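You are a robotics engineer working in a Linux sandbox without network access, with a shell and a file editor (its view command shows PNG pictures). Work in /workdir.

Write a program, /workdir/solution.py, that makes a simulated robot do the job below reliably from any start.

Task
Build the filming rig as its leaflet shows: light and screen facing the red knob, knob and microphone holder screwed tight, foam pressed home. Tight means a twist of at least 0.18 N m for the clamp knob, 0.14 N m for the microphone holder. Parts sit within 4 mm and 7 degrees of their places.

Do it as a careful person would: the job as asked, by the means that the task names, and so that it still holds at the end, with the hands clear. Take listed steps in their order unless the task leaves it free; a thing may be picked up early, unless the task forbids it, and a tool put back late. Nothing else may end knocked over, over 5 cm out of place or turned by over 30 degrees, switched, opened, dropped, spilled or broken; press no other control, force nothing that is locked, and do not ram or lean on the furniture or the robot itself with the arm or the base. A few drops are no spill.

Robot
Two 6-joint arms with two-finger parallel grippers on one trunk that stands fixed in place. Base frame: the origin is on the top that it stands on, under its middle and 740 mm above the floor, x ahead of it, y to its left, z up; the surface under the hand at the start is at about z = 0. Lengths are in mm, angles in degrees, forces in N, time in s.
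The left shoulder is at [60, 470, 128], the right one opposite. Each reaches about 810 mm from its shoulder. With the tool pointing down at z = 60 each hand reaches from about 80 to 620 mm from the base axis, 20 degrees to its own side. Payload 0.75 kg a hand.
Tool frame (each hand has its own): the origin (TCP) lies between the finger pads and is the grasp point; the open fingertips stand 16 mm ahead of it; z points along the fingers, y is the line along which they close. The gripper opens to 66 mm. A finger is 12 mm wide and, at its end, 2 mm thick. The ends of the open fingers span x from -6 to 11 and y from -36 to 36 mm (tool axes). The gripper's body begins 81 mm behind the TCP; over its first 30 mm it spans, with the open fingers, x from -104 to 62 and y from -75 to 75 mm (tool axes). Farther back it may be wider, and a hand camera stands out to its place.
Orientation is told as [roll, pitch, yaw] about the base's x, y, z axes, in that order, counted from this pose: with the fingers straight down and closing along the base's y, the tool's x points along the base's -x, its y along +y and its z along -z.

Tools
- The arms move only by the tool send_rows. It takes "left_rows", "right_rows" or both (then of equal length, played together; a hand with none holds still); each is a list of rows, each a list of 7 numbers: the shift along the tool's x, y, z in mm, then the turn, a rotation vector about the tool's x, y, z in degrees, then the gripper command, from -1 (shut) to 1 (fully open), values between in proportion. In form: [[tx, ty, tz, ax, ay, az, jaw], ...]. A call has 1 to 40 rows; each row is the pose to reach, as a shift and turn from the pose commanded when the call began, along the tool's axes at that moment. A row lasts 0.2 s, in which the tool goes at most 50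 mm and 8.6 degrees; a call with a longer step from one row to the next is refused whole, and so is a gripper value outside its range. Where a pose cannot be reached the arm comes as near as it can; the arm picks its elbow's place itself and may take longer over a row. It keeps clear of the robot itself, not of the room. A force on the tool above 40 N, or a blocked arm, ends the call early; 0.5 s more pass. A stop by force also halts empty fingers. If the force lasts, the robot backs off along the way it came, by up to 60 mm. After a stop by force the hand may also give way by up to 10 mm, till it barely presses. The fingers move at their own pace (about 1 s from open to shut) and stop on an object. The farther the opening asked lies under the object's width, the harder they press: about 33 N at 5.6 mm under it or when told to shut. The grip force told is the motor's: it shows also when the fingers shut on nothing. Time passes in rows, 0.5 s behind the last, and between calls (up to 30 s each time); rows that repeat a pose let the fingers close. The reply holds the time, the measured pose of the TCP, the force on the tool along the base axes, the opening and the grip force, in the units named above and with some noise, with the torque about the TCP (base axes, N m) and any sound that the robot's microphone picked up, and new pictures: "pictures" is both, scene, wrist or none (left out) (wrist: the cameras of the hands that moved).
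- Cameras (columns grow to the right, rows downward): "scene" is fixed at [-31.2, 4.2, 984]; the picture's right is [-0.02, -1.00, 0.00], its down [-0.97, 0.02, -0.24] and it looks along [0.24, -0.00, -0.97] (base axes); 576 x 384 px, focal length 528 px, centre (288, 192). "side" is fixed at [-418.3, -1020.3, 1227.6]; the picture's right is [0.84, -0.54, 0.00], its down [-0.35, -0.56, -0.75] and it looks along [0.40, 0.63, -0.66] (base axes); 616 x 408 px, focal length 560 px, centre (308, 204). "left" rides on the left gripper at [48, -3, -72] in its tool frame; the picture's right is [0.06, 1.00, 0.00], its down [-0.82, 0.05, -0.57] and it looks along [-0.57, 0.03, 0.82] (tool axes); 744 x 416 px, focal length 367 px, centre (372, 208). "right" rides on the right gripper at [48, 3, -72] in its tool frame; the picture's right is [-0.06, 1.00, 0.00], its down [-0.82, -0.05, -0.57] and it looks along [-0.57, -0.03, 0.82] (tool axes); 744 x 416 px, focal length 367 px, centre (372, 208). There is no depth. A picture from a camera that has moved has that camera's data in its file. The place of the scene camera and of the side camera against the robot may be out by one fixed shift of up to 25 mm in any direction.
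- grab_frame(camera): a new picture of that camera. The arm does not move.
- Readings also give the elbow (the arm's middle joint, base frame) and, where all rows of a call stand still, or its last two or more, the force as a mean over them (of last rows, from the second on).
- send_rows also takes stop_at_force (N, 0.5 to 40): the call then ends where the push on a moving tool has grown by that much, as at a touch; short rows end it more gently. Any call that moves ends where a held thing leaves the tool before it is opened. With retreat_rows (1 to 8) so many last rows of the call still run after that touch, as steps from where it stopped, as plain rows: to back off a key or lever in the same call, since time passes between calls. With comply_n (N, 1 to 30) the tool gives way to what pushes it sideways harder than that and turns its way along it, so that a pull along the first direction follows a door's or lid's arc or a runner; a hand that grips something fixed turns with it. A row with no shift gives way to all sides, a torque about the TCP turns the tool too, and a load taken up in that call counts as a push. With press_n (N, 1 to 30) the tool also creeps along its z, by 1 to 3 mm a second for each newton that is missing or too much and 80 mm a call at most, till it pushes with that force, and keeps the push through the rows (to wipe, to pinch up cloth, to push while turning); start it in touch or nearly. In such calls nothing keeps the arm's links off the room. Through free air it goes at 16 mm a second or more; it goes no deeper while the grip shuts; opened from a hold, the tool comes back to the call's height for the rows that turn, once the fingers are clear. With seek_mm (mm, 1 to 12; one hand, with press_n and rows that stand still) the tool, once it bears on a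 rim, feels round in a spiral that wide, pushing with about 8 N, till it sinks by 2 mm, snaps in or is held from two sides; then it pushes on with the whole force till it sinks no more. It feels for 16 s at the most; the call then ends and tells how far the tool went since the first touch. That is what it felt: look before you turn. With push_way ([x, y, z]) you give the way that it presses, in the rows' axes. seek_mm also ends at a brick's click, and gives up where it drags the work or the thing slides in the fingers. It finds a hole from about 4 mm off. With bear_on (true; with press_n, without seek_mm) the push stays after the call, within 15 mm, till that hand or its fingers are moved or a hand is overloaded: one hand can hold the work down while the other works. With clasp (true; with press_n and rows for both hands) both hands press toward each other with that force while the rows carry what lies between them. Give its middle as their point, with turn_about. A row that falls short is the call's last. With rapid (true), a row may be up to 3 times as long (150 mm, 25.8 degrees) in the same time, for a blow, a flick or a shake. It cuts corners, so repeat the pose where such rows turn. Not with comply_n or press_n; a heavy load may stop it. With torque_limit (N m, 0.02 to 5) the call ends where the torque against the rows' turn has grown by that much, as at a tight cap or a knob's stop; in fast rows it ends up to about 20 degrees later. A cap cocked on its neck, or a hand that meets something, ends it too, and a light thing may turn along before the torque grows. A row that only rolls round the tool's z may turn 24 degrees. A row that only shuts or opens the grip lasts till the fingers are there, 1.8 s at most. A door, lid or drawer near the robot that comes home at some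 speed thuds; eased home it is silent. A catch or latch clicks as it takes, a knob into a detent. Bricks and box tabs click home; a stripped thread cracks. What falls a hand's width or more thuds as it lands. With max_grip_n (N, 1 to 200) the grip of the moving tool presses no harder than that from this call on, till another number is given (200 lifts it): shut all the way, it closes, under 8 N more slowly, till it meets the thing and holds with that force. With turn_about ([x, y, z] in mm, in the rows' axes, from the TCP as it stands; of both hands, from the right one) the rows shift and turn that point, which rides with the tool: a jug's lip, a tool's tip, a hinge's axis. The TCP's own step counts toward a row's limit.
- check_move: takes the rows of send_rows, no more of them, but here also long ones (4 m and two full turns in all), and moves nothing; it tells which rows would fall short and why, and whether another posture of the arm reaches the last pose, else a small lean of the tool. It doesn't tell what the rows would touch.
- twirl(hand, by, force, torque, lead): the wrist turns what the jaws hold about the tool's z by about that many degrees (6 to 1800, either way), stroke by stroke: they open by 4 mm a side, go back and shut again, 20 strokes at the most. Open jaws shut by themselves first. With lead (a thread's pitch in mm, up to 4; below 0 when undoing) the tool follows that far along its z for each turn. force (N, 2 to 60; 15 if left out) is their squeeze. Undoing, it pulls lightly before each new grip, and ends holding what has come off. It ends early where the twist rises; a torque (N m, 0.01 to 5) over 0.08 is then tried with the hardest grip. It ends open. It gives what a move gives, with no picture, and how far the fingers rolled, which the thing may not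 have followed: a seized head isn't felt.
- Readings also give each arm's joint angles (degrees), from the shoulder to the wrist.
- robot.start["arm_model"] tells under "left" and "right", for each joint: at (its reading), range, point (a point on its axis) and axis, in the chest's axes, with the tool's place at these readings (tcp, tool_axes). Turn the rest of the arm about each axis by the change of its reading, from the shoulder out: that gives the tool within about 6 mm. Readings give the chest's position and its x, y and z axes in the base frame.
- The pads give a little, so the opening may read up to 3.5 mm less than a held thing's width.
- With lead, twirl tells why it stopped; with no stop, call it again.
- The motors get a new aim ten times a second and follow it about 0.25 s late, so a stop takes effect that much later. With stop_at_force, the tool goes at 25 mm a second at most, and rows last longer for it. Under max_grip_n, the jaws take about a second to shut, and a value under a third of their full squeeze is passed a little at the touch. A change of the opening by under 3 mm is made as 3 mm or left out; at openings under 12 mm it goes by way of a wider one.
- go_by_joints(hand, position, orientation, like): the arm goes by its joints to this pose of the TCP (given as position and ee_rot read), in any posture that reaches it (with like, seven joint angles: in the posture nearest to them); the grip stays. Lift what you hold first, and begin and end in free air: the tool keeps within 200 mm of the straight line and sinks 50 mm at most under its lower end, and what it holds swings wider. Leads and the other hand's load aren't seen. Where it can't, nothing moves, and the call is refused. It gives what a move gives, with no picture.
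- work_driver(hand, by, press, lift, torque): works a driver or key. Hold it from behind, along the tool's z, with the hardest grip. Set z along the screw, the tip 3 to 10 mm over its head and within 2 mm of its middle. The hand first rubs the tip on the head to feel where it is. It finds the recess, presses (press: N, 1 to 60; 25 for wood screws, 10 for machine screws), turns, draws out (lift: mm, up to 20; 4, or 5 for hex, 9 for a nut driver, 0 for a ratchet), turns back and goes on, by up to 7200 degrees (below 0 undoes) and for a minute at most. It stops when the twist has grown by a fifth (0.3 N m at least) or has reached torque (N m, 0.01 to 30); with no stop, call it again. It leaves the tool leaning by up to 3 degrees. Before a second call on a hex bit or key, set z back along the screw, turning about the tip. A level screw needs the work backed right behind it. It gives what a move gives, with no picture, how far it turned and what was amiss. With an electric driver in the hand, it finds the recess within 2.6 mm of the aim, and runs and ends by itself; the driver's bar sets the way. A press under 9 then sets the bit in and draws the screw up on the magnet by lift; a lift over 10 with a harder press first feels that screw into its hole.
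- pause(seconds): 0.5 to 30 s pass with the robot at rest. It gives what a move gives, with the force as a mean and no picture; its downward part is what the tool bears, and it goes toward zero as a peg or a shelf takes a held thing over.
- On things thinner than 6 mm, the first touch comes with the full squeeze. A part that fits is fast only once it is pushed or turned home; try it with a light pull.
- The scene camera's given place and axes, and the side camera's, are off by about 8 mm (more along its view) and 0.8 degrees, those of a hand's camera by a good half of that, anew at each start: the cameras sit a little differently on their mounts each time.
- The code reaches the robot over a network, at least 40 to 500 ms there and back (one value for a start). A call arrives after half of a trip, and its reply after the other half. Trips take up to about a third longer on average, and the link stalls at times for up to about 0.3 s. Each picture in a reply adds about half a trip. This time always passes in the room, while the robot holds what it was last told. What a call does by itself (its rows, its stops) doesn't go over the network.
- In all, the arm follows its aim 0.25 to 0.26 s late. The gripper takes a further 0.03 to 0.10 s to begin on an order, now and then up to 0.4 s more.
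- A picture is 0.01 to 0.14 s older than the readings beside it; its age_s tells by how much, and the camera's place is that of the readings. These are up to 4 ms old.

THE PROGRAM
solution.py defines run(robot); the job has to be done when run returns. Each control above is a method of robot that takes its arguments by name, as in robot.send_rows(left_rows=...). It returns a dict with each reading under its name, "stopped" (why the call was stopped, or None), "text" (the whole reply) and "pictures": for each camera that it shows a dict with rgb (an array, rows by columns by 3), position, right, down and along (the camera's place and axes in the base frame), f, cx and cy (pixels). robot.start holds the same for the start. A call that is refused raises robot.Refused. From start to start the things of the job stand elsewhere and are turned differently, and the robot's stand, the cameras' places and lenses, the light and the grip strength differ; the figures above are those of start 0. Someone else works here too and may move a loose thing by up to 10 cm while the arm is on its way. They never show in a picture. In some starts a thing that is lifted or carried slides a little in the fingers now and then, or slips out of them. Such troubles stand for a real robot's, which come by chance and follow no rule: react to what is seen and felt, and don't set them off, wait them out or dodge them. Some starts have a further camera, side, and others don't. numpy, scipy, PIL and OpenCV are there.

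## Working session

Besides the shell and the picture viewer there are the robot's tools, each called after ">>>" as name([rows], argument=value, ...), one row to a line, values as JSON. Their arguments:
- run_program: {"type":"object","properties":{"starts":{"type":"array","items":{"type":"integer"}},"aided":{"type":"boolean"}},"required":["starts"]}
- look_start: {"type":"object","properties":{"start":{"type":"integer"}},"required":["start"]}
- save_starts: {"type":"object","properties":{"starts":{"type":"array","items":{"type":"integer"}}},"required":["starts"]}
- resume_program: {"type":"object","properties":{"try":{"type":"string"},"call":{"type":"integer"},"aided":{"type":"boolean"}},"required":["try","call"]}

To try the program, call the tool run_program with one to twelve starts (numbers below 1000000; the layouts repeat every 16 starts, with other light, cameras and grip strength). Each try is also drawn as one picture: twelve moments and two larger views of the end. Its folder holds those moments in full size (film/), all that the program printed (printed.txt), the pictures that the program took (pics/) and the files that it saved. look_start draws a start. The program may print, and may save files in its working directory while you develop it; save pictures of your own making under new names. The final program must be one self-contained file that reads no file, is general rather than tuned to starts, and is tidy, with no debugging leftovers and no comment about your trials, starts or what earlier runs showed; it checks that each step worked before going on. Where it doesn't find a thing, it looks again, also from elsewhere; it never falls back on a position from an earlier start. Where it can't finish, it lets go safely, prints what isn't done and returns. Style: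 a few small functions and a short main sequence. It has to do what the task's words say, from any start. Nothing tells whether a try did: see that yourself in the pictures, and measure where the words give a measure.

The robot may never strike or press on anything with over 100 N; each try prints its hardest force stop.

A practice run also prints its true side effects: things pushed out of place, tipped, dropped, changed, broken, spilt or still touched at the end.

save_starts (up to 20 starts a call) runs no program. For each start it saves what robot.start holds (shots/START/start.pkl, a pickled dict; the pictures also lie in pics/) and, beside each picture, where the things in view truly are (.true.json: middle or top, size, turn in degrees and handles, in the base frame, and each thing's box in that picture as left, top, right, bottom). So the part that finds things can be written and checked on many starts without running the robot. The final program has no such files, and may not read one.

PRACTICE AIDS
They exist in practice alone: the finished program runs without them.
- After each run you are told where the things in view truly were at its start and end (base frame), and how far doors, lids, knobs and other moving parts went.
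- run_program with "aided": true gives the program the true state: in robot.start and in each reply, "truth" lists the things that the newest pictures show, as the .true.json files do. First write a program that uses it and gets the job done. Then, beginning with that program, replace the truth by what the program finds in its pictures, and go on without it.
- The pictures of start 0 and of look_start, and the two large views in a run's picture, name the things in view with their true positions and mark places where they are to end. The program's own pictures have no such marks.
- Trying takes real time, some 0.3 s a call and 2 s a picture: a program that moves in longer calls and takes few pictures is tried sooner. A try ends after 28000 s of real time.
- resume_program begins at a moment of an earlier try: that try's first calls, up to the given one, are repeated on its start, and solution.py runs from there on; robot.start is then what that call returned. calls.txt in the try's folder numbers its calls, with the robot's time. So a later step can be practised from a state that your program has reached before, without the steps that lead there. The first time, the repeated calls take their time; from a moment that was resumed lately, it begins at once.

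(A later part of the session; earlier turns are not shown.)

```bash
cd /workdir && cat src/a_geometry.py src/c_arm.py src/f_plan.py
```

```text
"""Builds the filming rig: cradle, knob, holder, post, ring light, phone, microphone, foam.

Lengths are in mm and angles in degrees; a pose is a 4 x 4 matrix. The edges of simple solid models are
fitted to the pictures, and one Kalman filter keeps the poses of the parts and the errors of arms and cameras.
"""
import collections
import contextlib
import dataclasses
import functools
import itertools

import cv2
import numpy as np
from scipy.spatial import ConvexHull
from scipy.spatial.distance import cdist
from scipy.spatial.transform import Rotation

X, Y, Z = np.eye(3)
norm = np.linalg.norm
random = np.random.default_rng(0)


# ---------------------------------------------------------------- poses

def first(row):
    return row[0]


def unit(v):
    return v / np.maximum(norm(v, axis=-1, keepdims=True), 1e-9)


def shift(x, y=None, z=None):
    T = np.eye(4)
    T[:3, 3] = x if y is None else (x, y, z)
    return T


def turn(vector):
    T = np.eye(4)
    T[:3, :3] = cv2.Rodrigues(np.radians(vector))[0]
    return T


def twist(v):
    """The pose given by three shifts and a rotation vector."""
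    T = turn(v[3:])
    T[:3, 3] = v[:3]
    return T


def rotvec(T):
    return Rotation.from_matrix(T[..., :3, :3]).as_rotvec(degrees=True)


def untwist(T):
    return np.concatenate([T[..., :3, 3], rotvec(T)], -1)


def inv(T):
    out = np.eye(4)
    out[:3, :3] = T[:3, :3].T
    out[:3, 3] = -T[:3, 3] @ T[:3, :3]
    return out


def apply(T, points):
    """Moves points by one pose, or by each pose of a stack."""
    if T.ndim > 2:
        return points @ T[:, :3, :3].transpose(0, 2, 1) + T[:, None, :3, 3]
    return np.asarray(points, float) @ T[:3, :3].T + T[:3, 3]


def adjoint(T):
    """Tells a small twist, given in the axes of T, in the outer axes."""
    A = np.kron(np.eye(2), T[:3, :3])
    A[:3, 3:] = np.radians(np.cross(T[:3, 3], T[:3, :3].T).T)
    return A


def wrap(angle, period=360):
    return (angle + period / 2) % period - period / 2


def heading(v):
    return np.degrees(np.arctan2(v[..., 1], v[..., 0]))


def angle_between(a, b):
    return np.degrees(np.arccos(np.clip(unit(a) @ unit(b), -1, 1)))


# ---------------------------------------------------------------- solids

def slab(origin, way, low, high):
    """Where rays enter and leave the space between two planes."""
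    way = np.where(np.abs(way) < 1e-9, 1e-9, way)
    a, b = (low - origin) / way, (high - origin) / way
    return np.minimum(a, b), np.maximum(a, b)


def barrel(origin, way, radius):
    """Where rays enter and leave an endless cylinder about z."""
    a = (way[:, :2] ** 2).sum(1) + 1e-12
    b = (origin[:, :2] * way[:, :2]).sum(1)
    disc = b * b - a * ((origin[:, :2] ** 2).sum(1) - radius ** 2)
    root = np.sqrt(np.maximum(disc, 0))
    return np.where(disc > 0, (-b - root) / a, 9.0), np.where(disc > 0, (root - b) / a, -9.0)


def along(a, b, step):
    """Points on a straight edge, with its direction."""
    n = int(np.clip(norm(b - a) / step + 0.37, 1, 150))
    return a + np.outer((np.arange(n) + 0.5) / n, b - a), np.tile(unit(b - a), (n, 1))


class Box:
    """A block with rounded or sharp edges, perhaps with a square hole down through it."""

    def __init__(self, x, y, z, rounding=0.0, wall=0.0):
        self.low, self.high = np.array([x, y, z], float).T
        self.rounding, self.wall = rounding, wall
        self.middle = (self.low + self.high) / 2

    def edges(self, eye, step):
        """Yields points, directions and the way out of the outline (zero on creases)."""
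        ends, faces = (self.low + self.rounding, self.high - self.rounding), (eye < self.low, eye > self.high)
        for k, si, sj in itertools.product(range(3), (0, 1), (0, 1)):
            i, j = (k + 1) % 3, (k + 2) % 3
            a, b = ends[0].copy(), ends[1].copy()
            a[i] = b[i] = ends[si][i]
            a[j] = b[j] = ends[sj][j]
            facing = int(faces[si][i]) + int(faces[sj][j])
            if facing == 1 or (facing == 2 and not self.rounding):
                points, ways = along(a, b, step)
                out = unit(np.cross(b - a, a - eye))
                out *= np.sign(out @ (a - self.middle)) * (facing == 1)
                yield points + out * self.rounding, ways, np.tile(out, (len(points), 1))
        if self.wall:
            (x0, y0), (x1, y1) = self.low[:2] + self.wall, self.high[:2] - self.wall
            mouth = np.array([[x, y, self.high[2]] for x, y in ((x0, y0), (x1, y0), (x1, y1), (x0, y1))])
            for a, b in zip(mouth, np.roll(mouth, 1, 0)):
                points, ways = along(a, b, step)
                yield points, ways, 0 * ways

    def hides(self, points, eye, skin):
        grow = skin - 0.45 * self.rounding
        near, far = slab(points, eye - points, self.low - grow, self.high + grow)
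        return np.maximum(near.max(1), 0) < np.minimum(far.min(1), 1)

    def distance(self, points):
        d = np.abs(points - self.middle) - (self.high - self.low) / 2
        return norm(np.maximum(d, 0), axis=1) + np.minimum(d.max(1), 0)


class Faint(Box):
    """A block whose own edges don't show."""

    def edges(self, eye, step):
        return ()


class Round:
    """A solid of revolution, given as (radius, height) pairs; rims lists the circles that show as edges."""

    def __init__(self, profile, rims=None, bore=0.0):
        self.profile, self.bore = np.array(profile, float), bore
        self.rims = profile if rims is None else rims
        self.middle = Z * self.profile[:, 1].mean()

    def edges(self, eye, step):
        for radius, z in self.rims:
            a = np.linspace(0, 2 * np.pi, int(np.clip(6.3 * radius / step + 0.37, 8, 160)), endpoint=False)
            spokes = np.c_[np.cos(a), np.sin(a), 0 * a]
            points, ways = spokes * radius + Z * z, np.cross(Z, spokes)
            out = unit(np.cross(ways, points - eye))
            behind = [self.pierced(points + s * 0.7 * out, eye, 0.0, -1) for s in (-1, 1)]
            out *= (behind[0] * 1.0 - behind[1])[:, None]
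            yield points, ways, out
        for (r0, z0), (r1, z1) in zip(self.profile, self.profile[1:]):
            slope = (r1 - r0) / (z1 - z0)
            cosine = (r0 + slope * (eye[2] - z0)) / (norm(eye[:2]) + 1e-9)
            for side in (-1, 1) if abs(cosine) < 1 else ():
                a = np.arctan2(eye[1], eye[0]) + side * np.arccos(cosine)
                spoke = np.array([np.cos(a), np.sin(a), 0])
                points, ways = along(spoke * r0 + Z * z0, spoke * r1 + Z * z1, step)
                yield points, ways, np.tile(unit(spoke - slope * Z), (len(ways), 1))

    def pierced(self, points, eye, skin, start):
        way, hit = eye - points, np.zeros(len(points), bool)
        for (r0, z0), (r1, z1) in zip(self.profile, self.profile[1:]):
            near, far = slab(points[:, 2], way[:, 2], z0 - skin, z1 + skin)
            a, b = barrel(points, way, min(r0, r1) + skin)
            near, far = np.maximum(np.maximum(near, a), start), np.minimum(np.minimum(far, b), 1)
            through = False
            if self.bore:
                a, b = barrel(points, way, self.bore - skin)
                through = (a <= near) & (far <= b)
            hit |= (near < far) & ~np.asarray(through)
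        return hit

    def hides(self, points, eye, skin):
        return self.pierced(points, eye, skin, 0)

    def distance(self, points):
        (z0, z1), r = self.profile[[0, -1], 1], norm(points[:, :2], axis=1)
        outside = r - np.interp(points[:, 2], self.profile[:, 1], self.profile[:, 0])
        d = np.c_[np.maximum(outside, self.bore - r), np.abs(points[:, 2] - (z0 + z1) / 2) - (z1 - z0) / 2]
        return norm(np.maximum(d, 0), axis=1) + np.minimum(d.max(1), 0)


class Dome(Round):
    """The upper half of a squashed ball."""

    def __init__(self, radius, foot, top):
        a = np.radians([0, 25, 45, 65, 88])
        super().__init__(np.c_[radius * np.cos(a), foot + (top - foot) * np.sin(a)], [])
        self.scale, self.foot = np.array([radius, radius, top - foot]), Z * foot

    def edges(self, eye, step):
        e = (eye - self.foot) / self.scale
        u = unit(np.cross(e, [0.3, 0.2, 1.0]))
        v = unit(np.cross(e, u))
        a = np.linspace(0, 2 * np.pi, int(np.clip(6 * self.scale[0] / step + 0.37, 8, 160)), endpoint=False)[:, None]
        ball = e / (e @ e) + np.sqrt(max(1 - 1 / (e @ e), 0)) * (u * np.cos(a) + v * np.sin(a))
        up = ball[:, 2] > 0
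        ways = unit((v * np.cos(a) - u * np.sin(a)) * self.scale)
        yield (ball * self.scale + self.foot)[up], ways[up], unit(ball / self.scale)[up]


class Placed:
    """A solid moved to a pose, and perhaps stretched a little."""

    def __init__(self, solid, T):
        self.solid, self.T, self.back, self.middle = solid, T, np.linalg.inv(T), apply(T, solid.middle)

    def edges(self, eye, step):
        for points, ways, out in self.solid.edges(apply(self.back, eye), step):
            yield apply(self.T, points), ways @ self.T[:3, :3].T, out @ self.back[:3, :3]

    def hides(self, points, eye, skin):
        return self.solid.hides(apply(self.back, points), apply(self.back, eye), skin)

    def distance(self, points):
        return self.solid.distance(apply(self.back, points))


class Hull:
    """A convex solid round some corners; lines lists the edges that show well."""

    def __init__(self, corners, lines=()):
        self.planes, self.lines, self.middle = ConvexHull(corners).equations, lines, np.mean(corners, 0)

    def edges(self, eye, step):
        for a, b in self.lines:
            points, ways = along(a, b, step)
            out = unit(np.cross(b - a, a - eye))
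            yield points, ways, np.tile(out * np.sign(out @ (a - self.middle)), (len(points), 1))

    def hides(self, points, eye, skin):
        rate = (eye - points) @ self.planes[:, :3].T + 1e-12
        crossing = (skin - self.planes[:, 3] - points @ self.planes[:, :3].T) / rate
        return np.where(rate < 0, crossing, 0).max(1) < np.where(rate > 0, crossing, 1).min(1)


class Balls:
    """A rough solid made of balls, given as rows of centre and radius."""

    def __init__(self, rows):
        self.centres, self.radii = rows[:, :3], rows[:, 3]

    def hides(self, points, eye, skin):
        to = self.centres - eye
        nearest = np.clip(unit(points - eye) @ to.T, 0, norm(points - eye, axis=1)[:, None])
        square = (to ** 2).sum(1) - 2 * nearest * (unit(points - eye) @ to.T) + nearest ** 2
        return ((square < (self.radii + skin) ** 2) & (norm(to, axis=1) > self.radii + 40)).any(1)

    def distance(self, points):
        return (cdist(points, self.centres) - self.radii).min(1)


def rod(a, b, radius, count):
    """A row of balls."""
    return np.c_[np.linspace(a, b, count), np.full(count, radius)]


# ---------------------------------------------------------------- arms

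SIDE = {"left": 1, "right": -1}
UPPER_ARM, UPPER_BEND, FOREARM, TOOL = 305.89, 11.225, 300.0, 199.75
JOINT_RANGE = np.array([[-170, -95, 28, -160, 16, -168], [170, 66, 165, 160, 121, 168]])
SAG = np.array([[0, 0.22, -0.33, 0, 0, 0], [0, -0.0033, 0, 0, 0, 0]])
FRICTION = np.array([[0.17, 0.22, 0.45, 0.18, 0.22, 0.2], [0, 0.0019, 0, 0, 0, 0]])
ROLL = np.eye(6)[5]


def forward(q):
    """Tool poses and elbow places, from the shoulder, for joint angles (one set or many)."""
    waist, upper, fore = np.radians([q[..., 0], q[..., 1] + UPPER_BEND, q[..., 1] + q[..., 2]])

    def link(lean):
        return np.stack([np.sin(lean) * np.cos(waist), np.sin(lean) * np.sin(waist), np.cos(lean)], -1)

    T = np.zeros(q.shape[:-1] + (4, 4)) + np.eye(4)
    T[..., :3, :3] = (Rotation.from_euler("ZY", np.stack([waist, fore], -1)).as_matrix()
                      @ Rotation.from_euler("ZYZ", q[..., 3:], degrees=True).as_matrix())
    T[..., :3, 3] = UPPER_ARM * link(upper) + FOREARM * link(fore) + TOOL * T[..., :3, 2]
    return T, UPPER_ARM * link(upper)


def backward(T):
    """The joint angles for tool poses, whatever their range; a pose too far off stretches the arm."""
    wrist = T[..., :3, 3] - TOOL * T[..., :3, 2]
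    bend = np.arccos(np.clip(((wrist ** 2).sum(-1) - UPPER_ARM ** 2 - FOREARM ** 2) / (2 * UPPER_ARM * FOREARM), -1, 1))
    upper = (np.arctan2(norm(wrist[..., :2], axis=-1), wrist[..., 2])
             - np.arctan2(FOREARM * np.sin(bend), UPPER_ARM + FOREARM * np.cos(bend)))
    waist = np.arctan2(wrist[..., 1], wrist[..., 0])
    M = Rotation.from_euler("ZY", np.stack([waist, upper + bend], -1)).inv().as_matrix() @ T[..., :3, :3]
    angles = [waist, upper, bend, np.arctan2(M[..., 1, 2], M[..., 0, 2]), np.arccos(np.clip(M[..., 2, 2], -1, 1)),
              np.arctan2(M[..., 2, 1], -M[..., 2, 0])]
    return np.degrees(np.stack(angles, -1)) + [0, -UPPER_BEND, UPPER_BEND, 0, 0, 0]


def spare_range(q):
    """How many degrees are left to the nearest end of a joint's range."""
    return np.minimum(q - JOINT_RANGE[0], JOINT_RANGE[1] - q).min(-1)


def lead(q, ways):
    """How far the aims have to be ahead of joints that move these ways (-1 to 1); it grows with the arm's reach."""
    T = forward(q)[0]
    reach = norm(T[..., :2, 3] - 120 * T[..., :2, 2], axis=-1, keepdims=True)
    return SAG[0] + SAG[1] * reach + (FRICTION[0] + FRICTION[1] * reach) * ways


def resample(path, step):
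    """Joint angles along a path, with the way gone so far (a degree of the tool's turn counts as 5.5 mm)."""
    dense = np.vstack([np.linspace(a, b, 30) for a, b in zip(path, path[1:])])
    T = forward(dense)[0]
    moves = untwist(np.linalg.inv(T[:-1]) @ T[1:])
    gone = np.r_[0, np.cumsum(np.maximum(norm(moves[:, :3], axis=1), 5.5 * norm(moves[:, 3:], axis=1)) + 1e-9)]
    marks = np.linspace(0, gone[-1], int(gone[-1] / step) + 2)
    return np.array([np.interp(marks, gone, joint) for joint in dense.T]).T


class Setback(Exception):
    """A step didn't work out."""


class NoWay(Setback):
    """A hand can't get to a posture."""


class Lost(Setback):
    """A thing has to be looked for again."""

    def __init__(self, thing, trouble="isn't where it was"):
        super().__init__(f"the {thing.name} {trouble}")
        self.thing = thing


class Arm:
    """One arm as its motors read it: q are the joint angles, aim is what they were last told."""

    def __init__(self, robot, name):
        self.robot, self.name = robot, name
        self.shoulder = shift(60, 470 * SIDE[name], 128)
        self.read(robot.start)
        self.aim, self.opening = self.q + lead(self.q, 0.6), self.gap
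        self.settled_at, self.trim = np.zeros((2, 6))

    def read(self, reply):
        """Takes the readings of a reply; joint angles and tool pose are blended, as both are rounded."""
        self.reply, flip = reply, -SIDE[self.name]
        mine = {key[len(self.name) + 1:]: value for key, value in reply.items() if key.startswith(self.name)}
        self.gap, self.squeeze = mine["finger_gap"], mine["grip_force"]
        self.force, self.torque = np.array(mine["contact_force"]), np.array(mine["torque"])
        q = np.delete(mine["joint angles"], 2) * [flip, 1, 1, flip, 1, flip]
        roll, pitch, yaw = mine["ee_rot"]
        told = shift(mine["position"]) @ turn(Z * yaw) @ turn(Y * pitch) @ turn(X * roll) @ turn(Y * 180)
        back, weight = inv(forward(q)[0]), np.repeat([0.4, 0.6], 3)
        J = (untwist(back @ forward(q + 0.01 * np.eye(6))[0]) * weight).T / 0.01
        self.q = q + np.linalg.solve(J.T @ J + np.eye(6), J.T @ (untwist(back @ inv(self.shoulder) @ told) * weight))

    def send(self, aims, **options):
        """Plays joint aims as rows, with more rows between those that lie too far apart."""
        aims = np.vstack([resample(pair, 43)[1:] for pair in zip([self.aim, *aims], aims)])
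        for part in np.array_split(aims, (len(aims) + 39) // 40):
            steps = untwist(inv(forward(self.aim)[0]) @ forward(part)[0])
            rows = np.c_[steps, np.full(len(steps), np.clip(2 * self.opening / WIDEST - 1, -1, 1))]
            reply = self.robot.send_rows(**{self.name + "_rows": rows.tolist()}, **options)
            self.read(reply)
            self.aim = self.q if reply["stopped"] else part[-1]
            if reply["stopped"]:
                break
        return reply

    def must(self, reply):
        if reply["stopped"]:
            raise Setback(f"the {self.name} hand {reply['stopped']}")

    def grip(self, opening, **options):
        self.opening = opening
        return self.send([self.aim] * 2, **options)

    def follow(self, path, speed=32):
        """Goes along a path of joint angles, easing in and out and leading each joint by its friction."""
        fine = resample([self.q, *path], speed / 6)
        last = len(fine) - 1
        ramp = [k for k in (1, 3, 7) if k < last]
        marks = sorted({*ramp, *range(7, last - 7, 6), *(last - k for k in ramp), last})
        ways = np.tanh((fine[marks] - fine[np.array(marks) - 1]) * 800 / speed)
        self.must(self.send(fine[marks] + lead(fine[marks], ways)))
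        self.aim = np.clip(self.aim, self.q + lead(self.q, -1) - 1.5, self.q + lead(self.q, 1) + 1.5)

    def reset_aim(self):
        """Tells the arm a pose outright, so that its aim is known exactly again."""
        T = self.shoulder @ forward(self.q)[0] @ turn(Y * 180)
        orientation = Rotation.from_matrix(T[:3, :3]).as_euler("xyz", degrees=True).tolist()
        with contextlib.suppress(self.robot.Refused):
            reply = self.robot.go_by_joints(hand=self.name, position=T[:3, 3].tolist(), orientation=orientation,
                                            like=self.reply[self.name + "_joint angles"])
            self.aim = self.q
            self.read(reply)


# ---------------------------------------------------------------- keeping clear

class Room:
    """All that one hand has to keep clear of. A load is a thing and its pose in the hand."""

    def __init__(self, scene, hand, apart=(), others=None):
        self.hand, things = hand, [thing for thing in scene.known() if thing not in apart]
        self.load = [apply(thing.local, thing.skin) for thing in things if thing.parent is hand]
        self.things = [thing for thing in things if thing.parent is not hand]
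        self.bodies = [scene.other(hand).body()] if others is None else others
        leaflet = scene.things["leaflet"]
        self.wall = leaflet.pose()[0, 3] + 200 if leaflet.parent else 560

    def distance(self, points):
        """How far points are from the table, the wall, the robot's stand and the things."""
        flat = points.reshape(-1, 3)
        each = flat[:, 2], self.wall - flat[:, 0], Balls(STAND).distance(flat), room_round(self.things, flat)
        return np.min(each, 0).reshape(points.shape[:-1])

    def clearance(self, q, gap=None):
        """The free space round arm, hand and load for each set of joint angles."""
        centres, radii = self.hand.balls(q, max(self.hand.arm.gap, self.hand.arm.opening) if gap is None else gap)
        own = norm(centres[:, -16:-12, None] - centres[:, None, -11:-8], axis=3).min((1, 2)) - 50
        for points in self.load:
            centres = np.hstack([centres, apply(self.hand.pose_at(np.atleast_2d(q)), points)])
            radii = np.r_[radii, np.zeros(len(points))]
        least = self.distance(centres)
        for body in self.bodies:
            least = np.minimum(least, body.distance(centres.reshape(-1, 3)).reshape(least.shape) - 0.5 * radii)
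        return np.where(own < 0, own, (least - radii).min(1))

    def passable(self, a, b, margin):
        """Whether the straight way between two postures keeps a margin, which may shrink toward its ends."""
        path = resample([a, b], 18)
        free, gone = self.clearance(path), 3.0 * np.arange(len(path))
        return np.all(free > np.minimum(np.minimum(free[0] + gone, free[-1] + gone[::-1]), margin) - 3.1)

    def route(self, start, goal):
        """Postures that lead from start to goal."""
        for margin, count in ((28, 14), (28, 50), (16, 80)):
            if self.passable(start, goal, margin):
                return [goal]
            sides = []
            for end in (start, goal):
                raised = self.hand.joints_for(np.array([shift(Z * h) @ self.hand.pose_at(end) for h in (50, 100, 170)]))
                stops = random.normal(raised[random.integers(3, size=count)], [10, 10, 12, 12, 12, 20])
                stops = np.clip(np.vstack([raised, stops - [0, 8, 0, 0, 0, 0]]), *JOINT_RANGE)
                stops = stops[self.clearance(stops) > margin]
                sides.append([end] + [q for q in stops if self.passable(end, q, margin)])
            pairs = sorted(itertools.product(*sides), key=lambda pair: len(resample([start, *pair, goal], 10)))
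            for a, b in pairs[:6 * count]:
                if self.passable(a, b, margin):
                    return [a, b, goal]
        raise NoWay(f"the {self.hand.name} hand has no free way")


def travel(scene, hand, q, opening=None):
    """Takes a hand to a posture by a free way; its fingers may change their opening as it goes."""
    if spare_range(q) < -4:
        raise NoWay(f"the {hand.name} hand can't reach that far")
    hand.arm.opening = hand.arm.opening if opening is None else opening
    hand.arm.follow(Room(scene, hand).route(hand.arm.q, q))


def upright(x, y, z, yaw, lean=0):
    """A tool pose with the fingers down, leaning toward the heading that its camera looks along."""
    return shift(x, y, z) @ turn(Z * yaw) @ turn(Y * (180 - lean))


def parking(hand):
    return hand.joints_for(upright(290, 490 * SIDE[hand.name], 320, -90 * SIDE[hand.name]))


def viewpoints(scene, hand, point, distances, others=None):
    """Free postures from which a hand's camera has a point in the part of its picture that no finger hides."""
    cameras = np.array([shift(point) @ turn(Z * yaw) @ turn(X * (slope + 90)) @ turn(Z * roll) @ shift(0, 0, -distance)
                        @ turn(X * -12) for yaw in range(0, 360, 20) for slope in (25, 40, 55, 70)
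                        for roll in (0, 180) for distance in distances])
    q = hand.joints_for(cameras @ inv(hand.camera.local))
    q = q[spare_range(q) > 0]
    return q[Room(scene, hand, others=others).clearance(q, WIDEST) > 30] if len(q) else q
```

```bash
cd /workdir && cat src/g_grasp.py src/i_handle.py
```

```text
# ---------------------------------------------------------------- choosing grasps

BACK_OFF, LIFT, FOAM_SQUEEZE = 55, 45, 16
Leg = collections.namedtuple("Leg", "hand grasp start end")


@dataclasses.dataclass(eq=False)
class Grasp:
    """The tool's pose on a thing, the width between the fingers, and how unwelcome that hold is."""
    pose: np.ndarray
    width: float
    cost: float


def pinches(point, closing, ways, width, depth, cost=0.0):
    """Grasps that close along one axis on a point, the fingertips reaching depth past it; ways are (way, cost)."""
    for (way, extra), side in itertools.product(ways, (1, -1)):
        T = shift(point)
        T[:3, :3] = np.c_[np.cross(side * closing, way), side * closing, way]
        yield Grasp(T @ shift(-3 * (depth < 15), 0, depth - 15.5), width, cost + extra)


def fan(axis, angles, dear=60.0, middle=-Z):
    """Ways to come in that lean from the middle one; a lean of dear degrees costs 1."""
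    return [(turn(axis * a)[:3, :3] @ middle, abs(a) / dear) for a in angles]


def all_grasps(name):
    leans = range(-90, 91, 15)
    if name == "cradle":
        yield from pinches((0, 59.2, 28), Y, fan(Y, leans), 5, 14)
        yield from pinches((0, 20, 4), X, fan(X, range(-180, 180, 30)), 50, 2, 3)
        yield from pinches((0, -8, 2.75), Z, fan(Z, leans[::2], 90, Y), 5.5, 10, 3)
        for x in (-18, 18):
            yield from pinches((x, 25, 2.75), Z, fan(Z, leans[2:-2:2], 90, -np.sign(x) * X), 5.5, 10, 3)
    if name == "knob":
        yield from pinches(24.5 * Z, Y, fan(Y, [0]), 27, 15.5)
        yield from pinches(20.5 * Z, Y, fan(Y, range(15, 166, 15)), 27, 6, 0.5)
        yield from pinches(6 * Z, Y, fan(Y, range(0, 46, 15), 60, Z), 17.6, 4, 2)
    if name == "holder":
        yield from pinches(54 * Z, Y, fan(Y, [0]), 29, 15.5)
        yield from pinches(51 * Z, Y, fan(Y, range(30, 91, 10), 200), 29, 7, 0.5)
        yield from pinches(51 * Z, Y, fan(Y, (70, 90), 200), 28, 2, 8)
        yield from pinches(14 * Z, Y, fan(Y, range(0, 91, 30), 200, Z), 23.5, 6, 1.5)
    if name == "post":
        yield from pinches(84 * Z, Y, fan(Y, leans[6:]), 16, 12)
        yield from pinches(75 * Z, Y, fan(Y, leans[8:]), 16, 1, 1)
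    if name == "ring":
        for angle in range(-120, 121, 20):
            spoke = turn(Y * angle)[:3, 2]
            point, cost = HUB + 61 * spoke, 2.5 * abs(spoke[0])
            yield from pinches(point, Y, fan(Y, range(-60, 61, 20), 90, -spoke), 20, 9, cost)
            for face in (1, -1):
                yield from pinches(point, spoke, fan(spoke, range(-40, 41, 20), 90, face * Y), 23, 5, cost + 0.6)
    if name == "phone":
        for x in range(-60, 61, 12):
            yield from pinches((x, 0, 60), Y, fan(Y, leans, 150), 9, 12, abs(x) / 25)
        yield from pinches(10 * Z, Y, fan(Y, leans[3:-3], 150, Z), 9, 12)
    if name == "microphone":
        yield from pinches(70.5 * Z, Y, fan(Y, leans[6:]), 26, 5)
        yield from pinches(50 * Z, Y, fan(Y, (90, 105)), 20, 7)
        yield from pinches(60 * Z, Y, fan(Y, leans[8:11]), 34, 8, 1)
    if name == "foam":
        yield from pinches(19 * Z, Y, fan(Y, leans[6:]), 42, 8)


def scoops():
    """Slanting grasps on all edges of a lying phone, each with the grasp that it turns into when lifted."""
    edges = [((x, 0, 35 + 25 * side), -side * Z) for x in (-56, -28, 0, 28, 56) for side in (1, -1)]
    edges += [((62 * side, 0, z), -side * X) for z in (14, 35, 56) for side in (1, -1)]
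    flat = [grasp for point, way in edges for grasp in pinches(point, Y, fan(Y, (0, 30, -30), 60, way), 9, 9)]
    slants = [(shift(6 * Z) @ turn(X * angle) @ shift(-6 * Z), abs(angle) / 3) for angle in range(-30, 31, 10)]
    return {Grasp(grasp.pose @ slant, 7 + more, grasp.cost + more): grasp for grasp in flat for slant, more in slants}


def stand_off(thing, grasp):
    """How far back from a grasp the fingers can move sideways without touching the thing."""
    fingers = np.vstack([finger_balls(gap)[:, :3] for gap in (0, grasp.width)])
    for back in range(20, 100, 5):
        if min(solid.distance(apply(grasp.pose, fingers - back * Z)).min() for solid in thing.solids) > 8:
            break
    return back


@functools.cache
def grasps_of(thing):
    """The grasps in which nothing but the fingertips touches the thing, and from which they soon come clear."""
    def fits(grasp):
        fingers = apply(grasp.pose, finger_balls(grasp.width)[:, :3])
        return all((solid.distance(fingers) > finger_balls(0)[:, 3] - 1.2).all()
                   and (solid.distance(apply(grasp.pose, HAND_BALLS[:, :3])) > HAND_BALLS[:, 3] + 7).all()
                   for solid in thing.solids)

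    return [grasp for grasp in all_grasps(thing.name) if fits(grasp) and stand_off(thing, grasp) <= BACK_OFF - 10]


def likenesses(thing):
    """The turns that leave a thing looking the same."""
    if thing.name == "post":
        flips = np.eye(4), shift(95 * Z) @ turn(180 * X)
        return np.array([turn(Z * a) @ flip for a in (0, 90, 180, 270) for flip in flips])
    return np.array([turn(Z * a) for a in range(0, 360, 15 if thing.name in ROUND_PARTS else 360)])


def rate_grasp(room, grasp, poses, rise):
    """What a grasp costs on a thing at each of some poses, if the thing is to go straight up or down by rise."""
    T = poses @ grasp.pose
    q = room.hand.joints_for(np.vstack([T, T @ shift(-0.4 * BACK_OFF * Z), T @ shift(-BACK_OFF * Z),
                                        shift(0.5 * rise * Z) @ T, shift(rise * Z) @ T])).reshape(5, -1, 6)
    spare, costs = spare_range(q).min(0), np.full(len(poses), np.inf)
    fine = (spare > 0) & (np.ptp(q, axis=0).max(1) < 70)
    if fine.any():
        opened = room.clearance(q[:3, fine].reshape(-1, 6), min(grasp.width + 12, WIDEST)).reshape(3, -1)
        free = np.vstack([opened, room.clearance(q[3:, fine].reshape(-1, 6), grasp.width).reshape(2, -1)])
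        tight = 5 / np.maximum(free[0], 0.1) + 16 / np.maximum(free[1:].min(0), 0.1)
        costs[fine] = np.where(free.min(0) > 1.5, grasp.cost / 2 + tight + 5 / (spare[fine] + 2), np.inf)
    return costs


def best_holds(scene, thing, pose, rise, choices):
    """For each choice of hand and grasp that will do, the least cost and the likeness of the pose that has it."""
    rooms, alike = {hand: Room(scene, hand, [thing], others=[]) for hand in scene.hands}, pose @ likenesses(thing)
    costs = {(hand, grasp): rate_grasp(rooms[hand], grasp, alike, rise) for hand, grasp in choices}
    return {choice: (row.min(), alike[row.argmin()]) for choice, row in costs.items() if row.min() < np.inf}


def cheapest_leg(starts, ends):
    legs = [(starts[key][0] + ends[key][0], Leg(*key, starts[key][1], ends[key][1])) for key in starts if key in ends]
    return min(legs, key=first, default=(np.inf, None))


def stopovers(scene, thing, rests):
    """Poses in which a part can be left for a while: in its place on the board, or on free spots of the table."""
    if thing.name in STORED and scene.board.parent:
        yield from (scene.board.pose() @ STORED[thing.name].pose @ turn(Z * yaw) for yaw in (0, 180))
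    spots, room = MIDFIELD, Room(scene, scene.hands[0], [thing])
    free = np.minimum(room_round(room.things, spots + 10 * Z), Balls(STAND).distance(spots))
    merit = np.minimum(free, 75) - 0.06 * norm(spots - [290, 0.3 * thing.centre()[1], 0], axis=1)
    for _ in range(3):
        spot = spots[np.where(free > thing.radius, merit, -np.inf).argmax()]
        merit[norm(spots - spot, axis=1) < 110] -= 1000
        for tilt, period in rests:
            yield from (shift(spot) @ turn(Z * yaw) @ resting(thing, tilt) for yaw in range(0, period, 45))


def ways_by_stopover(scene, thing, picks, places):
    """Plans that put the thing down and take it anew."""
    standing = [rest for rest in RESTS[thing.name] if not rest[0].any() and thing.name not in STORED]
    for pose in stopovers(scene, thing, standing):
        stops = best_holds(scene, thing, pose, LIFT, picks | places)
        (a, out), (b, on) = cheapest_leg(picks, stops), cheapest_leg(stops, places)
        yield a + b + 1, [out, on]


def holds_in_air(hand, holds, poses):
    """The cheapest ways for a hand to hold a thing at one of some poses: cost, grasp and pose."""
    grasps = sorted((grasp for owner, grasp in holds if owner is hand), key=lambda grasp: holds[hand, grasp][0])[:40]
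    ways = [(holds[hand, grasp][0] + grasp.cost / 2, grasp, pose) for grasp in grasps for pose in poses]
    if not ways:
        return []
    T = np.array([pose @ grasp.pose for _, grasp, pose in ways])
    spare = np.minimum(*[spare_range(hand.joints_for(T @ shift(-back * Z))) for back in (0, BACK_OFF)])
    return sorted(((cost + 5 / (s + 2), *way) for (cost, *way), s in zip(ways, spare) if s > 3), key=first)[:25]


def ways_by_air(scene, thing, picks, places):
    """Plans that pass the thing from one hand to the other."""
    pairs = []
    for giver, x, yaw, tilt in itertools.product(scene.hands, (240, 330), range(0, 360, 30), (0, 90)):
        poses = shift(x, 0, 330) @ turn(Z * yaw) @ turn(X * tilt) @ shift(-thing.middle) @ likenesses(thing)[::3]
        sides = holds_in_air(giver, picks, poses), holds_in_air(scene.other(giver), places, poses)
        pairs += [(a[0] + b[0] + 2 + tilt / 60, giver, a[1:], b[1:]) for a, b in itertools.product(*sides)
                  if norm(apply(a[2] @ a[1].pose, -80 * Z) - apply(b[2] @ b[1].pose, -80 * Z)) > 150]
    for cost, giver, (old, given), (new, taken) in sorted(pairs, key=first)[:1500]:
        taker = scene.other(giver)
        q = giver.joints_for(given @ old.pose), taker.joints_for(taken @ new.pose)
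        room = Room(scene, taker, [thing], others=[giver.body(q[0], old.width + 12)])
        if (room.clearance(q[1], new.width + 20) > 12 and Room(scene, giver, [thing], []).clearance(q[0]) > 25
                and room.distance(apply(given, thing.skin)).min() > 25):
            yield cost, [Leg(giver, old, picks[giver, old][1], given), Leg(taker, new, taken, places[taker, new][1])]
            return


def ways_to_and_fro(scene, thing, picks, places):
    """Plans that pass the thing to the other hand and back."""
    for grasp, hand in itertools.product(sorted(grasps_of(thing), key=lambda grasp: grasp.cost)[:80], scene.hands):
        between = {(hand, grasp): (0, None)}
        for cost, (out, held) in ways_by_air(scene, thing, picks, between):
            for more, (back, on) in ways_by_air(scene, thing, between, places):
                yield cost + more, [out, held._replace(end=back.end), on]


def present_hold(thing):
    """The hold in which a hand has a thing just now, in the form that best_holds gives."""
    return {(thing.parent, Grasp(inv(thing.local), thing.parent.arm.gap, 0)): (0, thing.pose())}


def plan_legs(scene, thing):
    """How to bring a thing to its seat: in one go, or with a new grasp on the way."""
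    seat, choices = SEATS[thing.name], dict.fromkeys(itertools.product(scene.hands, grasps_of(thing)))
    held = thing.parent in scene.hands
    picks = present_hold(thing) if held else best_holds(scene, thing, thing.pose(), LIFT, choices)
    places = best_holds(scene, thing, scene.base.pose() @ seat.pose, seat.entry + 20, choices | picks)
    cost, leg = cheapest_leg(picks, places)
    plans = [(cost, [leg])]
    if cost > 5.5:
        plans += ways_by_stopover(scene, thing, picks, places)
    if min(plans, key=first)[0] > 12:
        in_air = ways_by_air(scene, thing, picks, places), ways_to_and_fro(scene, thing, picks, places)
        plans += itertools.islice(itertools.chain(*in_air), 1)
    cost, legs = min(plans, key=first)
    log("plan", thing.name, len(picks), len(places), np.array([p[0] for p in plans]).round(1)[:8], cost)  # DEV
    if cost == np.inf:
        raise Lost(thing, "can't be brought to its place from where it seems to be")
    return legs


# ---------------------------------------------------------------- fine moves

def settle(hand, goal, point, way, within):
    """Comes at a tool pose again and again from the same side, till a point of the tool is on its line."""
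    arm, q = hand.arm, hand.joints_for(goal)
    if spare_range(q) < -4:
        raise NoWay(f"the {hand.name} hand can't reach that far")
    back = hand.joints_for(shift(-10 * way) @ goal) - q
    sides = np.sign(back - [0, 0.12, 0.06, 0, 0, 0])
    back += sides * [0.8, 0.7, 0.9, 1, 1, 1]
    path = q + np.outer((0.6, 1, 1, 0.5, 0.2, 0.07, 0, 0), back) + lead(q, np.outer([1] * 3 + [-1] * 5, sides))
    trim = arm.trim * (np.abs(q - arm.settled_at)[:5].max() < 12)
    for k in range(10):
        arm.must(arm.send(path + trim))
        miss = apply(hand.pose(), point) - apply(goal, point)
        trim = trim + (1 if norm(miss) > 2.2 else 0.5) * (q - arm.q)
        if norm(np.cross(miss, way)) < within * (1 + 0.1 * k) and abs(miss @ way) < 3:
            break
        if np.abs(trim).max() > 3:
            log("held back", q, arm.q, trim, told(arm.reply), arm.force)  # DEV
            raise Setback(f"something holds the {hand.name} hand back")
    log("  settle", k + 1, miss, trim)  # DEV
    arm.settled_at, arm.trim = q, trim


def slide(hand, move, step=4.0, roll=0.0, **options):
    """Shifts the tool straight and rolls it, in rows of so many mm or degrees, keeping the lead that its aim has."""
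    arm, start = hand.arm, hand.pose()
    shares = np.r_[np.linspace(0, 1, int(max(norm(move), abs(roll)) / step) + 2)[1:], 1]
    q = hand.joints_for(np.array([shift(share * move) @ start for share in shares]))
    return arm.send(arm.aim + wrap(q - arm.q) + np.outer(shares * roll, ROLL), **options)


def push_down(hand, force, **options):
    return hand.arm.send([hand.arm.aim] * 12, press_n=force, push_way=(-hand.pose()[2, :3]).tolist(), **options)


def sink(hand, depth, lag):
    """Lowers the tool by depth, or till it bears on something and stays lag behind its aim; tells what is missing."""
    top, gone, sunk, forces = hand.pose()[2, 3], 0, 0, [hand.arm.force[2]]
    while sunk < depth and gone - sunk < lag and forces[-1] - np.median(forces) < lag + 3:
        hand.arm.must(slide(hand, -2.5 * Z, 1.3))
        gone, sunk = gone + 2.5, top - hand.pose()[2, 3]
        forces.append(hand.arm.force[2])
    log("  sink", depth, gone, sunk, np.round(forces), told(hand.arm.reply))  # DEV
    if gone - sunk > 2:
        slide(hand, (gone - sunk - 1) * Z)
    return depth - sunk


def draw_back(hand, move, speed=12):
    postures = hand.joints_for(np.array([shift(share * move) @ hand.pose() for share in (0.3, 0.6, 1)]))
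    hand.arm.follow(np.clip(hand.arm.q + wrap(postures - hand.arm.q), *JOINT_RANGE + [[-4], [4]]), speed)


# ---------------------------------------------------------------- taking and letting go

def play(thing):
    """By about how many degrees a thing may tip against the pads; the phone's faces lie flat on them."""
    return 0.4 if thing.name == "phone" else 1.5


def look_at_load(scene, thing, cameras):
    """Measures anew how a thing sits in the fingers."""
    tip = 0.27 * play(thing)
    shares = scene.measure(thing, cameras, (1.7, 0.37 * tip, 1.7, tip, 4, tip), thing.parent.pose())
    if shares.get(thing, 0) < MATCH:
        raise Lost(thing)
    return shares


def approach(scene, hand, thing, grasp, opening):
    """Brings the tool to its pose on a thing, looking again on the way."""
    travel(scene, hand, hand.joints_for(thing.pose() @ grasp.pose @ shift(-BACK_OFF * Z)), opening)
    spread = np.array((3, 3, 0, 0, 0, 4)) * (thing.parent is scene.table)
    for k in range(4):
        if scene.measure(thing, [hand.camera], spread, shift(thing.centre())).get(thing, k) < (0.8 if k else 1) * MATCH:
            raise Lost(thing)
        goal = thing.pose() @ grasp.pose
        if k and norm((inv(goal) @ hand.pose())[:2, 3]) < 1 + 0.4 * k:
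            break
        settle(hand, goal @ shift(-stand_off(thing, grasp) * Z), 0 * Z, goal[:3, 2], 1.0)
    hand.arm.must(slide(hand, goal[:3, 3] - hand.pose()[:3, 3]))
    log("at grasp", untwist(inv(thing.pose() @ grasp.pose) @ hand.pose()), hand.arm.force)  # DEV


def take_hold(hand, thing, grasp):
    """Shuts the fingers on a thing, which centres it between them."""
    hand.arm.grip(grasp.width - FOAM_SQUEEZE if thing.name == "foam" else 0)
    log("gripped", thing.name, hand.arm.gap, grasp.width, hand.arm.squeeze)  # DEV
    if not 0.4 * grasp.width < hand.arm.gap < grasp.width + 9:
        hand.arm.grip(min(grasp.width + 14, WIDEST))
        draw_back(hand, -BACK_OFF * hand.pose()[:3, 2])
        raise Lost(thing)
    thing.attach(hand)
    thing.loosen((1, 5, 1, 5, 3, 5), hand.pose())
    points, closing = apply(grasp.pose, [(0, 0, 8), (114, 0, 8), (0, 0, 122)]), thing.local[1, :3]
    thing.tell(np.c_[np.tile(closing, (3, 1)), np.radians(np.cross(points, closing))],
               -apply(thing.local, points)[:, 1], (0.35, 2 * play(thing), 2 * play(thing)))


def let_go(scene, hand):
    hand.arm.grip(min(hand.arm.gap + 16, WIDEST))
    draw_back(hand, -BACK_OFF * hand.pose()[:3, 2], 16)
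    scene.jolt()


def pick(scene, hand, thing, grasp):
    """Takes a thing from where it lies, or from the other hand."""
    other = scene.other(hand)
    handed = thing.parent is other
    if not handed:
        park(scene, other)
    approach(scene, hand, thing, grasp, min(grasp.width + 14, WIDEST))
    take_hold(hand, thing, grasp)
    if handed:
        let_go(scene, other)
        park(scene, other)
    else:
        draw_back(hand, LIFT * Z)
        scene.jolt()
    look_at_load(scene, thing, [hand.camera])
    log("lifted", untwist(thing.local @ grasp.pose), hand.arm.gap)  # DEV


def scoop_up(scene, phone):
    """Takes a phone that has fallen over by an edge that stands free."""
    grasps = scoops()
    holds = best_holds(scene, phone, phone.pose(), 2 * LIFT, itertools.product(scene.hands, grasps))
    if not holds:
        raise Lost(phone, "seems to lie too flat to be taken")
    hand, grasp = min(holds, key=lambda hold: holds[hold][0])
    log("scoop", hand.name, len(holds), holds[hand, grasp][0], untwist(grasp.pose), grasp.width)  # DEV
    park(scene, scene.other(hand))
    approach(scene, hand, phone, grasp, grasp.width + 12)
    hand.arm.grip(0)
    log("scooped", hand.arm.gap, hand.arm.force)  # DEV
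    phone.put(hand, inv(grasps[grasp].pose), (3, 0.4, 3, 0.5, 5, 0.5), hand.pose())
    draw_back(hand, 2 * LIFT * Z)
    scene.jolt(4)
    look_at_load(scene, phone, [hand.camera])
    log("lifted", untwist(phone.local @ grasps[grasp].pose), hand.arm.gap)  # DEV


def set_down(scene, hand, thing, pose):
    """Lowers the load onto the table, by feel."""
    travel(scene, hand, hand.joints_for(shift(LIFT * Z) @ pose @ inv(thing.local)))
    height = LIFT
    with contextlib.suppress(Lost):
        look_at_load(scene, thing, [hand.camera])
        height = 8
    settle(hand, shift(height * Z) @ pose @ inv(thing.local), 0 * Z, -Z, 3)
    sink(hand, height + 3, 6)
    thing.attach(scene.table)
    let_go(scene, hand)
    thing.put(scene.table, shift(*(thing.pose() - pose)[:2, 3], 0) @ pose, (3, 3, 0.2, 0, 0, 3))
```

```bash
cd /workdir && cat src/j_rig.py
```

```text
# ---------------------------------------------------------------- fitting parts to the rig

REGRIP_GAP, STROKE_TORQUE = 58, 0.13


def root_of(scene, seat):
    return scene.board if seat.host == "board" else scene.base


def place_of(scene, seat):
    """The pose in which a part is to sit, given how the part that takes it stands."""
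    place = root_of(scene, seat).pose() @ seat.pose
    if seat.host not in SEATS:
        return place
    leaning = scene.things[seat.host].pose() @ inv(SEATS[seat.host].pose) @ seat.pose
    return shift(*apply(leaning - place, seat.entry * Z)[:2], 0) @ place


def misfit(thing, place):
    """How far a thing is beside a pose and above it, and by what angle it is off."""
    off = untwist(inv(place) @ thing.pose())
    angle = angle_between(thing.pose()[:3, 2], Z) if thing.name in ROUND_PARTS else norm(off[3:])
    return norm(off[:2]), off[2], angle


def need(root, shares):
    """Makes sure that base or board, or something on it, was just seen."""
    if max(shares.get(part, 0) for part in root.family()) < MATCH:
        raise Lost(root)


def line_up(scene, hand, thing, seat, cameras):
    """Brings the load straight over its seat, just clear of what takes it."""
    for k in range(6):
        need(root_of(scene, seat), look_at_load(scene, thing, cameras))
        place = place_of(scene, seat)
        beside, _, angle = misfit(thing, place)
        log("hover", untwist(inv(place) @ thing.pose()), "in hand", untwist(thing.local))  # DEV
        if k and beside < 0.6 + 0.15 * k and angle < 1.5:
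            return
        settle(hand, shift((seat.entry + 6) * Z) @ place @ inv(thing.local), thing.local[:3, 3], -Z, 0.5)


def watches(scene, hand, thing, place):
    """Takes the other hand to one spot after another from which it sees the load go to a place."""
    stages = [(pose, hand.body(hand.joints_for(pose @ inv(thing.local) @ shift(-back * Z))))
              for pose, back in ((thing.pose(), 0), (place, 0), (place, BACK_OFF))]
    for camera in vantages(scene, scene.other(hand), thing, stages):
        with contextlib.suppress(Lost):
            yield look_at_load(scene, thing, [camera])


def insert(scene, hand, thing, seat):
    """Lowers the load into a seat as the other hand watches. Caught on the cradle's lip, it aims farther back."""
    place, cameras = place_of(scene, seat), [scene.other(hand).camera, hand.camera]
    travel(scene, hand, hand.joints_for(shift((seat.entry + 20) * Z) @ place @ inv(thing.local)))
    watch = watches(scene, hand, thing, place)
    for lag, seek in (6.5, False), (9, True), (12, False), (9, True):
        if not seek:
            next(watch, None)
        if misfit(thing, place)[1] > seat.entry:
            line_up(scene, hand, thing, seat, cameras)
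        if sink(hand, misfit(thing, place)[1] - seat.rest - 1.2, lag) > 0.4 * (seat.entry - seat.rest) and seek:
            push_down(hand, 5, seek_mm=3)
        scene.jolt()
        look_at_load(scene, thing, cameras)
        beside, above, _ = misfit(thing, place_of(scene, seat))
        log("lowered", untwist(inv(place_of(scene, seat)) @ thing.pose()), "in hand", untwist(thing.local))  # DEV
        if beside < 8 and above < 0.7 * seat.rest + 0.3 * seat.entry + 0.7:
            thing.attach(root_of(scene, seat))
            return let_go(scene, hand)
        on_lip = seat.host == "cradle" and above < seat.entry - 7
        seat = seat._replace(pose=seat.pose @ shift(1.5 * on_lip * Y))
        if seek or on_lip or beside > 4 or above > seat.entry - 7:
            draw_back(hand, (seat.entry + 12 - above) * Z)
            hand.arm.reset_aim()
    raise Setback(f"the {thing.name} doesn't go in")


def leave(scene, hand, thing, pose):
    """Puts the load down on the board or the table."""
    if thing.name in STORED and ground(scene, pose[None, :3, 3]):
        insert(scene, hand, thing, STORED[thing.name]._replace(pose=inv(scene.board.pose()) @ pose))
    else:
        set_down(scene, hand, thing, pose)


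def put_aside(scene, thing):
    """Frees the hand that holds a part; it goes back on the board if it can."""
    park(scene, scene.other(thing.parent))
    as_held = rotvec(upright(0, 0, 0, 0) @ turn(X * 45) @ thing.local), 360
    for rests in [], RESTS[thing.name][:1], RESTS[thing.name], [as_held]:
        stops = [stop for pose in stopovers(scene, thing, rests)
                 for stop in best_holds(scene, thing, pose, LIFT, present_hold(thing)).values()]
        if stops:
            return leave(scene, thing.parent, thing, min(stops, key=first)[1])
    raise Setback(f"there is no safe place to put the {thing.name} down")


def bring(scene, thing):
    """Carries out a plan to put a part on the rig; it stops short where the part sits wrong in the fingers."""
    legs, pose, seat = plan_legs(scene, thing), thing.pose(), SEATS[thing.name]
    likeness = inv(scene.base.pose() @ seat.pose) @ legs[-1].end
    for hand, grasp, start, end in legs:
        log("leg", hand.name, untwist(grasp.pose), end[:3, 3])  # DEV
        if thing.parent is not hand:
            grasp.cost += 1
            thing.rebase(inv(pose) @ start)
            pick(scene, hand, thing, grasp)
        if norm(untwist(thing.local @ grasp.pose)) > 12:
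            return
        pose = end
        if end is legs[-1].end:
            thing.rebase(inv(likeness))
            insert(scene, hand, thing, seat)
        elif end[2, 3] < 50:
            leave(scene, hand, thing, end)
        else:
            travel(scene, hand, hand.joints_for(end @ inv(thing.local)))
            look_at_load(scene, thing, [hand.camera])


def sights(scene, thing):
    """Yields cameras to look at a part with: first where the hands are, then from better places."""
    yield [hand.camera for hand in scene.hands]
    for hand in sorted(scene.hands, key=lambda hand: norm(hand.pose()[:3, 3] - thing.centre())):
        park(scene, scene.other(hand))
        for camera in vantages(scene, hand, thing, [(thing.pose(), scene.other(hand).body())]):
            yield [camera]


def inspect(scene, thing):
    """Measures how a part sits on the rig; tells what misfit does."""
    seen = False
    for cameras in sights(scene, thing):
        seen |= scene.measure(thing, cameras, (1.5, 1.5, 2, 1.5, 1.5, 1.5)).get(thing, 0) >= MATCH
        doubt = np.sqrt(np.diag(thing.belief.cov)[thing.terms])
        log("inspect", thing.name, untwist(inv(place_of(scene, SEATS[thing.name])) @ thing.pose()), doubt)  # DEV
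        if seen and doubt[:3].max() < 0.9:
            break
    if not seen:
        raise Lost(thing)
    return misfit(thing, place_of(scene, SEATS[thing.name]))


def widest_roll(scene, hand, thing, grasp):
    """For a hand that stands over a thing: a merit, and the widest range in which its last joint can roll."""
    room, angles = Room(scene, hand, [thing], []), np.arange(-150, 151, 10)
    postures = hand.joints_for(np.array([thing.pose() @ grasp.pose @ shift(-back * Z) for back in (0, BACK_OFF)]))
    postures[:, 5] = 0
    free = np.all([room.clearance(q + np.outer(angles, ROLL), REGRIP_GAP) > 3 for q in postures], 0)
    runs = [[angle for angle, _ in run] for fine, run in itertools.groupby(zip(angles, free), lambda a: a[1]) if fine]
    run = max(runs, key=len, default=[0])
    low, high = run[0] + 10, run[-1] - 10
    return (high - low) * np.clip(spare_range(postures).min() + 3, 0, 20), low, high


def bears(hand, torque):
    """Turns on degree by degree; tells whether what the fingers hold resists with well over the torque."""
    twists = []
    while len(twists) < 14 and sum(twist > torque + 0.12 for twist in twists) < 2:
        hand.arm.must(slide(hand, 0 * Z, 1.1, 1))
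        twists.append(-hand.arm.torque @ hand.pose()[:3, 2])
    log("  nips", np.array(twists), hand.arm.squeeze)  # DEV
    return max(twists) > torque + 0.09


def stroke(hand, angle, torque):
    """Grips and turns clockwise, if by an angle at all; tells whether the thing has come to a firm stop."""
    hand.arm.grip(0)
    slide(hand, -1.5 * Z)
    free = angle and not slide(hand, -Z * angle / 360, 7, angle, torque_limit=STROKE_TORQUE)["stopped"]
    log("stroke", hand.arm.gap, hand.arm.q[5], hand.arm.torque[2], hand.arm.force, hand.pose()[2, 3])  # DEV
    return not free and bears(hand, torque)


def screw(scene, thing):
    """Turns a part down its thread, stroke by stroke, till it is found tight in two grips running."""
    seat, grasp, tight = SEATS[thing.name], grasps_of(thing)[0], 0
    thing.put(scene.base, shift(*seat.pose[:2, 3], thing.local[2, 3]), (0.4, 0.4, 1, 1, 1, 0))
    (merit, low, high), hand = max(((widest_roll(scene, hand, thing, grasp), hand) for hand in scene.hands), key=first)
    log("screw", hand.name, merit, low, high)  # DEV
    if merit <= 0:
        raise Setback(f"no hand has room to turn the {thing.name}")
    grasp = Grasp(grasp.pose @ turn(Z * (low - hand.joints_for(thing.pose() @ grasp.pose)[5])), grasp.width, 0)
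    park(scene, scene.other(hand))
    approach(scene, hand, thing, grasp, REGRIP_GAP)
    for _ in range(int(4000 / (high - low)) + 2):
        tight = (tight + 1) * stroke(hand, 0 if tight else high - low, TIGHT[thing.name])
        if tight == 2 or hand.arm.gap < 0.7 * grasp.width:
            break
        hand.arm.grip(REGRIP_GAP)
        hand.arm.must(slide(hand, 2 * Z, 7.5, low - hand.arm.q[5]))
        scene.jolt(1)
        need(scene.base, scene.measure(thing, [hand.camera], (0, 0, 1, 0.3, 0.3, 0)))
        log("  height", misfit(thing, place_of(scene, seat))[1], untwist(scene.base.pose()))  # DEV
        settle(hand, place_of(scene, seat) @ grasp.pose @ shift(-3 * Z), 0 * Z, -Z, 0.8)
    let_go(scene, hand)
    thing.fast = tight == 2 and inspect(scene, thing)[1] < 2


def press(scene, thing):
    """Presses the foam down on the microphone with the shut fingers, harder and harder till it snaps home."""
    touches = pinches(44 * Z, Y, fan(Y, (0, 10, -10, 20, -20, 35, -35), 8), 0, 0)
    holds = best_holds(scene, thing, place_of(scene, SEATS[thing.name]), LIFT, itertools.product(scene.hands, touches))
    if not holds:
        raise Setback(f"no hand has room to press the {thing.name}")
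    (hand, touch), (_, place) = min(holds.items(), key=lambda hold: hold[1][0])
    log("press with", hand.name, untwist(touch.pose))  # DEV
    place = shift(apply(thing.pose() - place, 44 * Z)) @ place
    park(scene, scene.other(hand))
    approach(scene, hand, thing, Grasp(inv(thing.pose()) @ place @ touch.pose, 0, 0), 0)
    for force in 10, 17, 23, 29:
        reply = push_down(hand, force)
        log("press", force, untwist(inv(place @ touch.pose) @ hand.pose()), hand.arm.force, told(hand.arm.reply))  # DEV
        if "snap" in reply["text"] or reply["stopped"]:
            break
    pressed = "snap" in reply["text"] or hand.arm.force[2] > 28
    slide(hand, 35 * Z)
    hand.arm.reset_aim()
    draw_back(hand, 30 * Z)
    scene.jolt()
    thing.fast = pressed and inspect(scene, thing)[1] < 2.5
```

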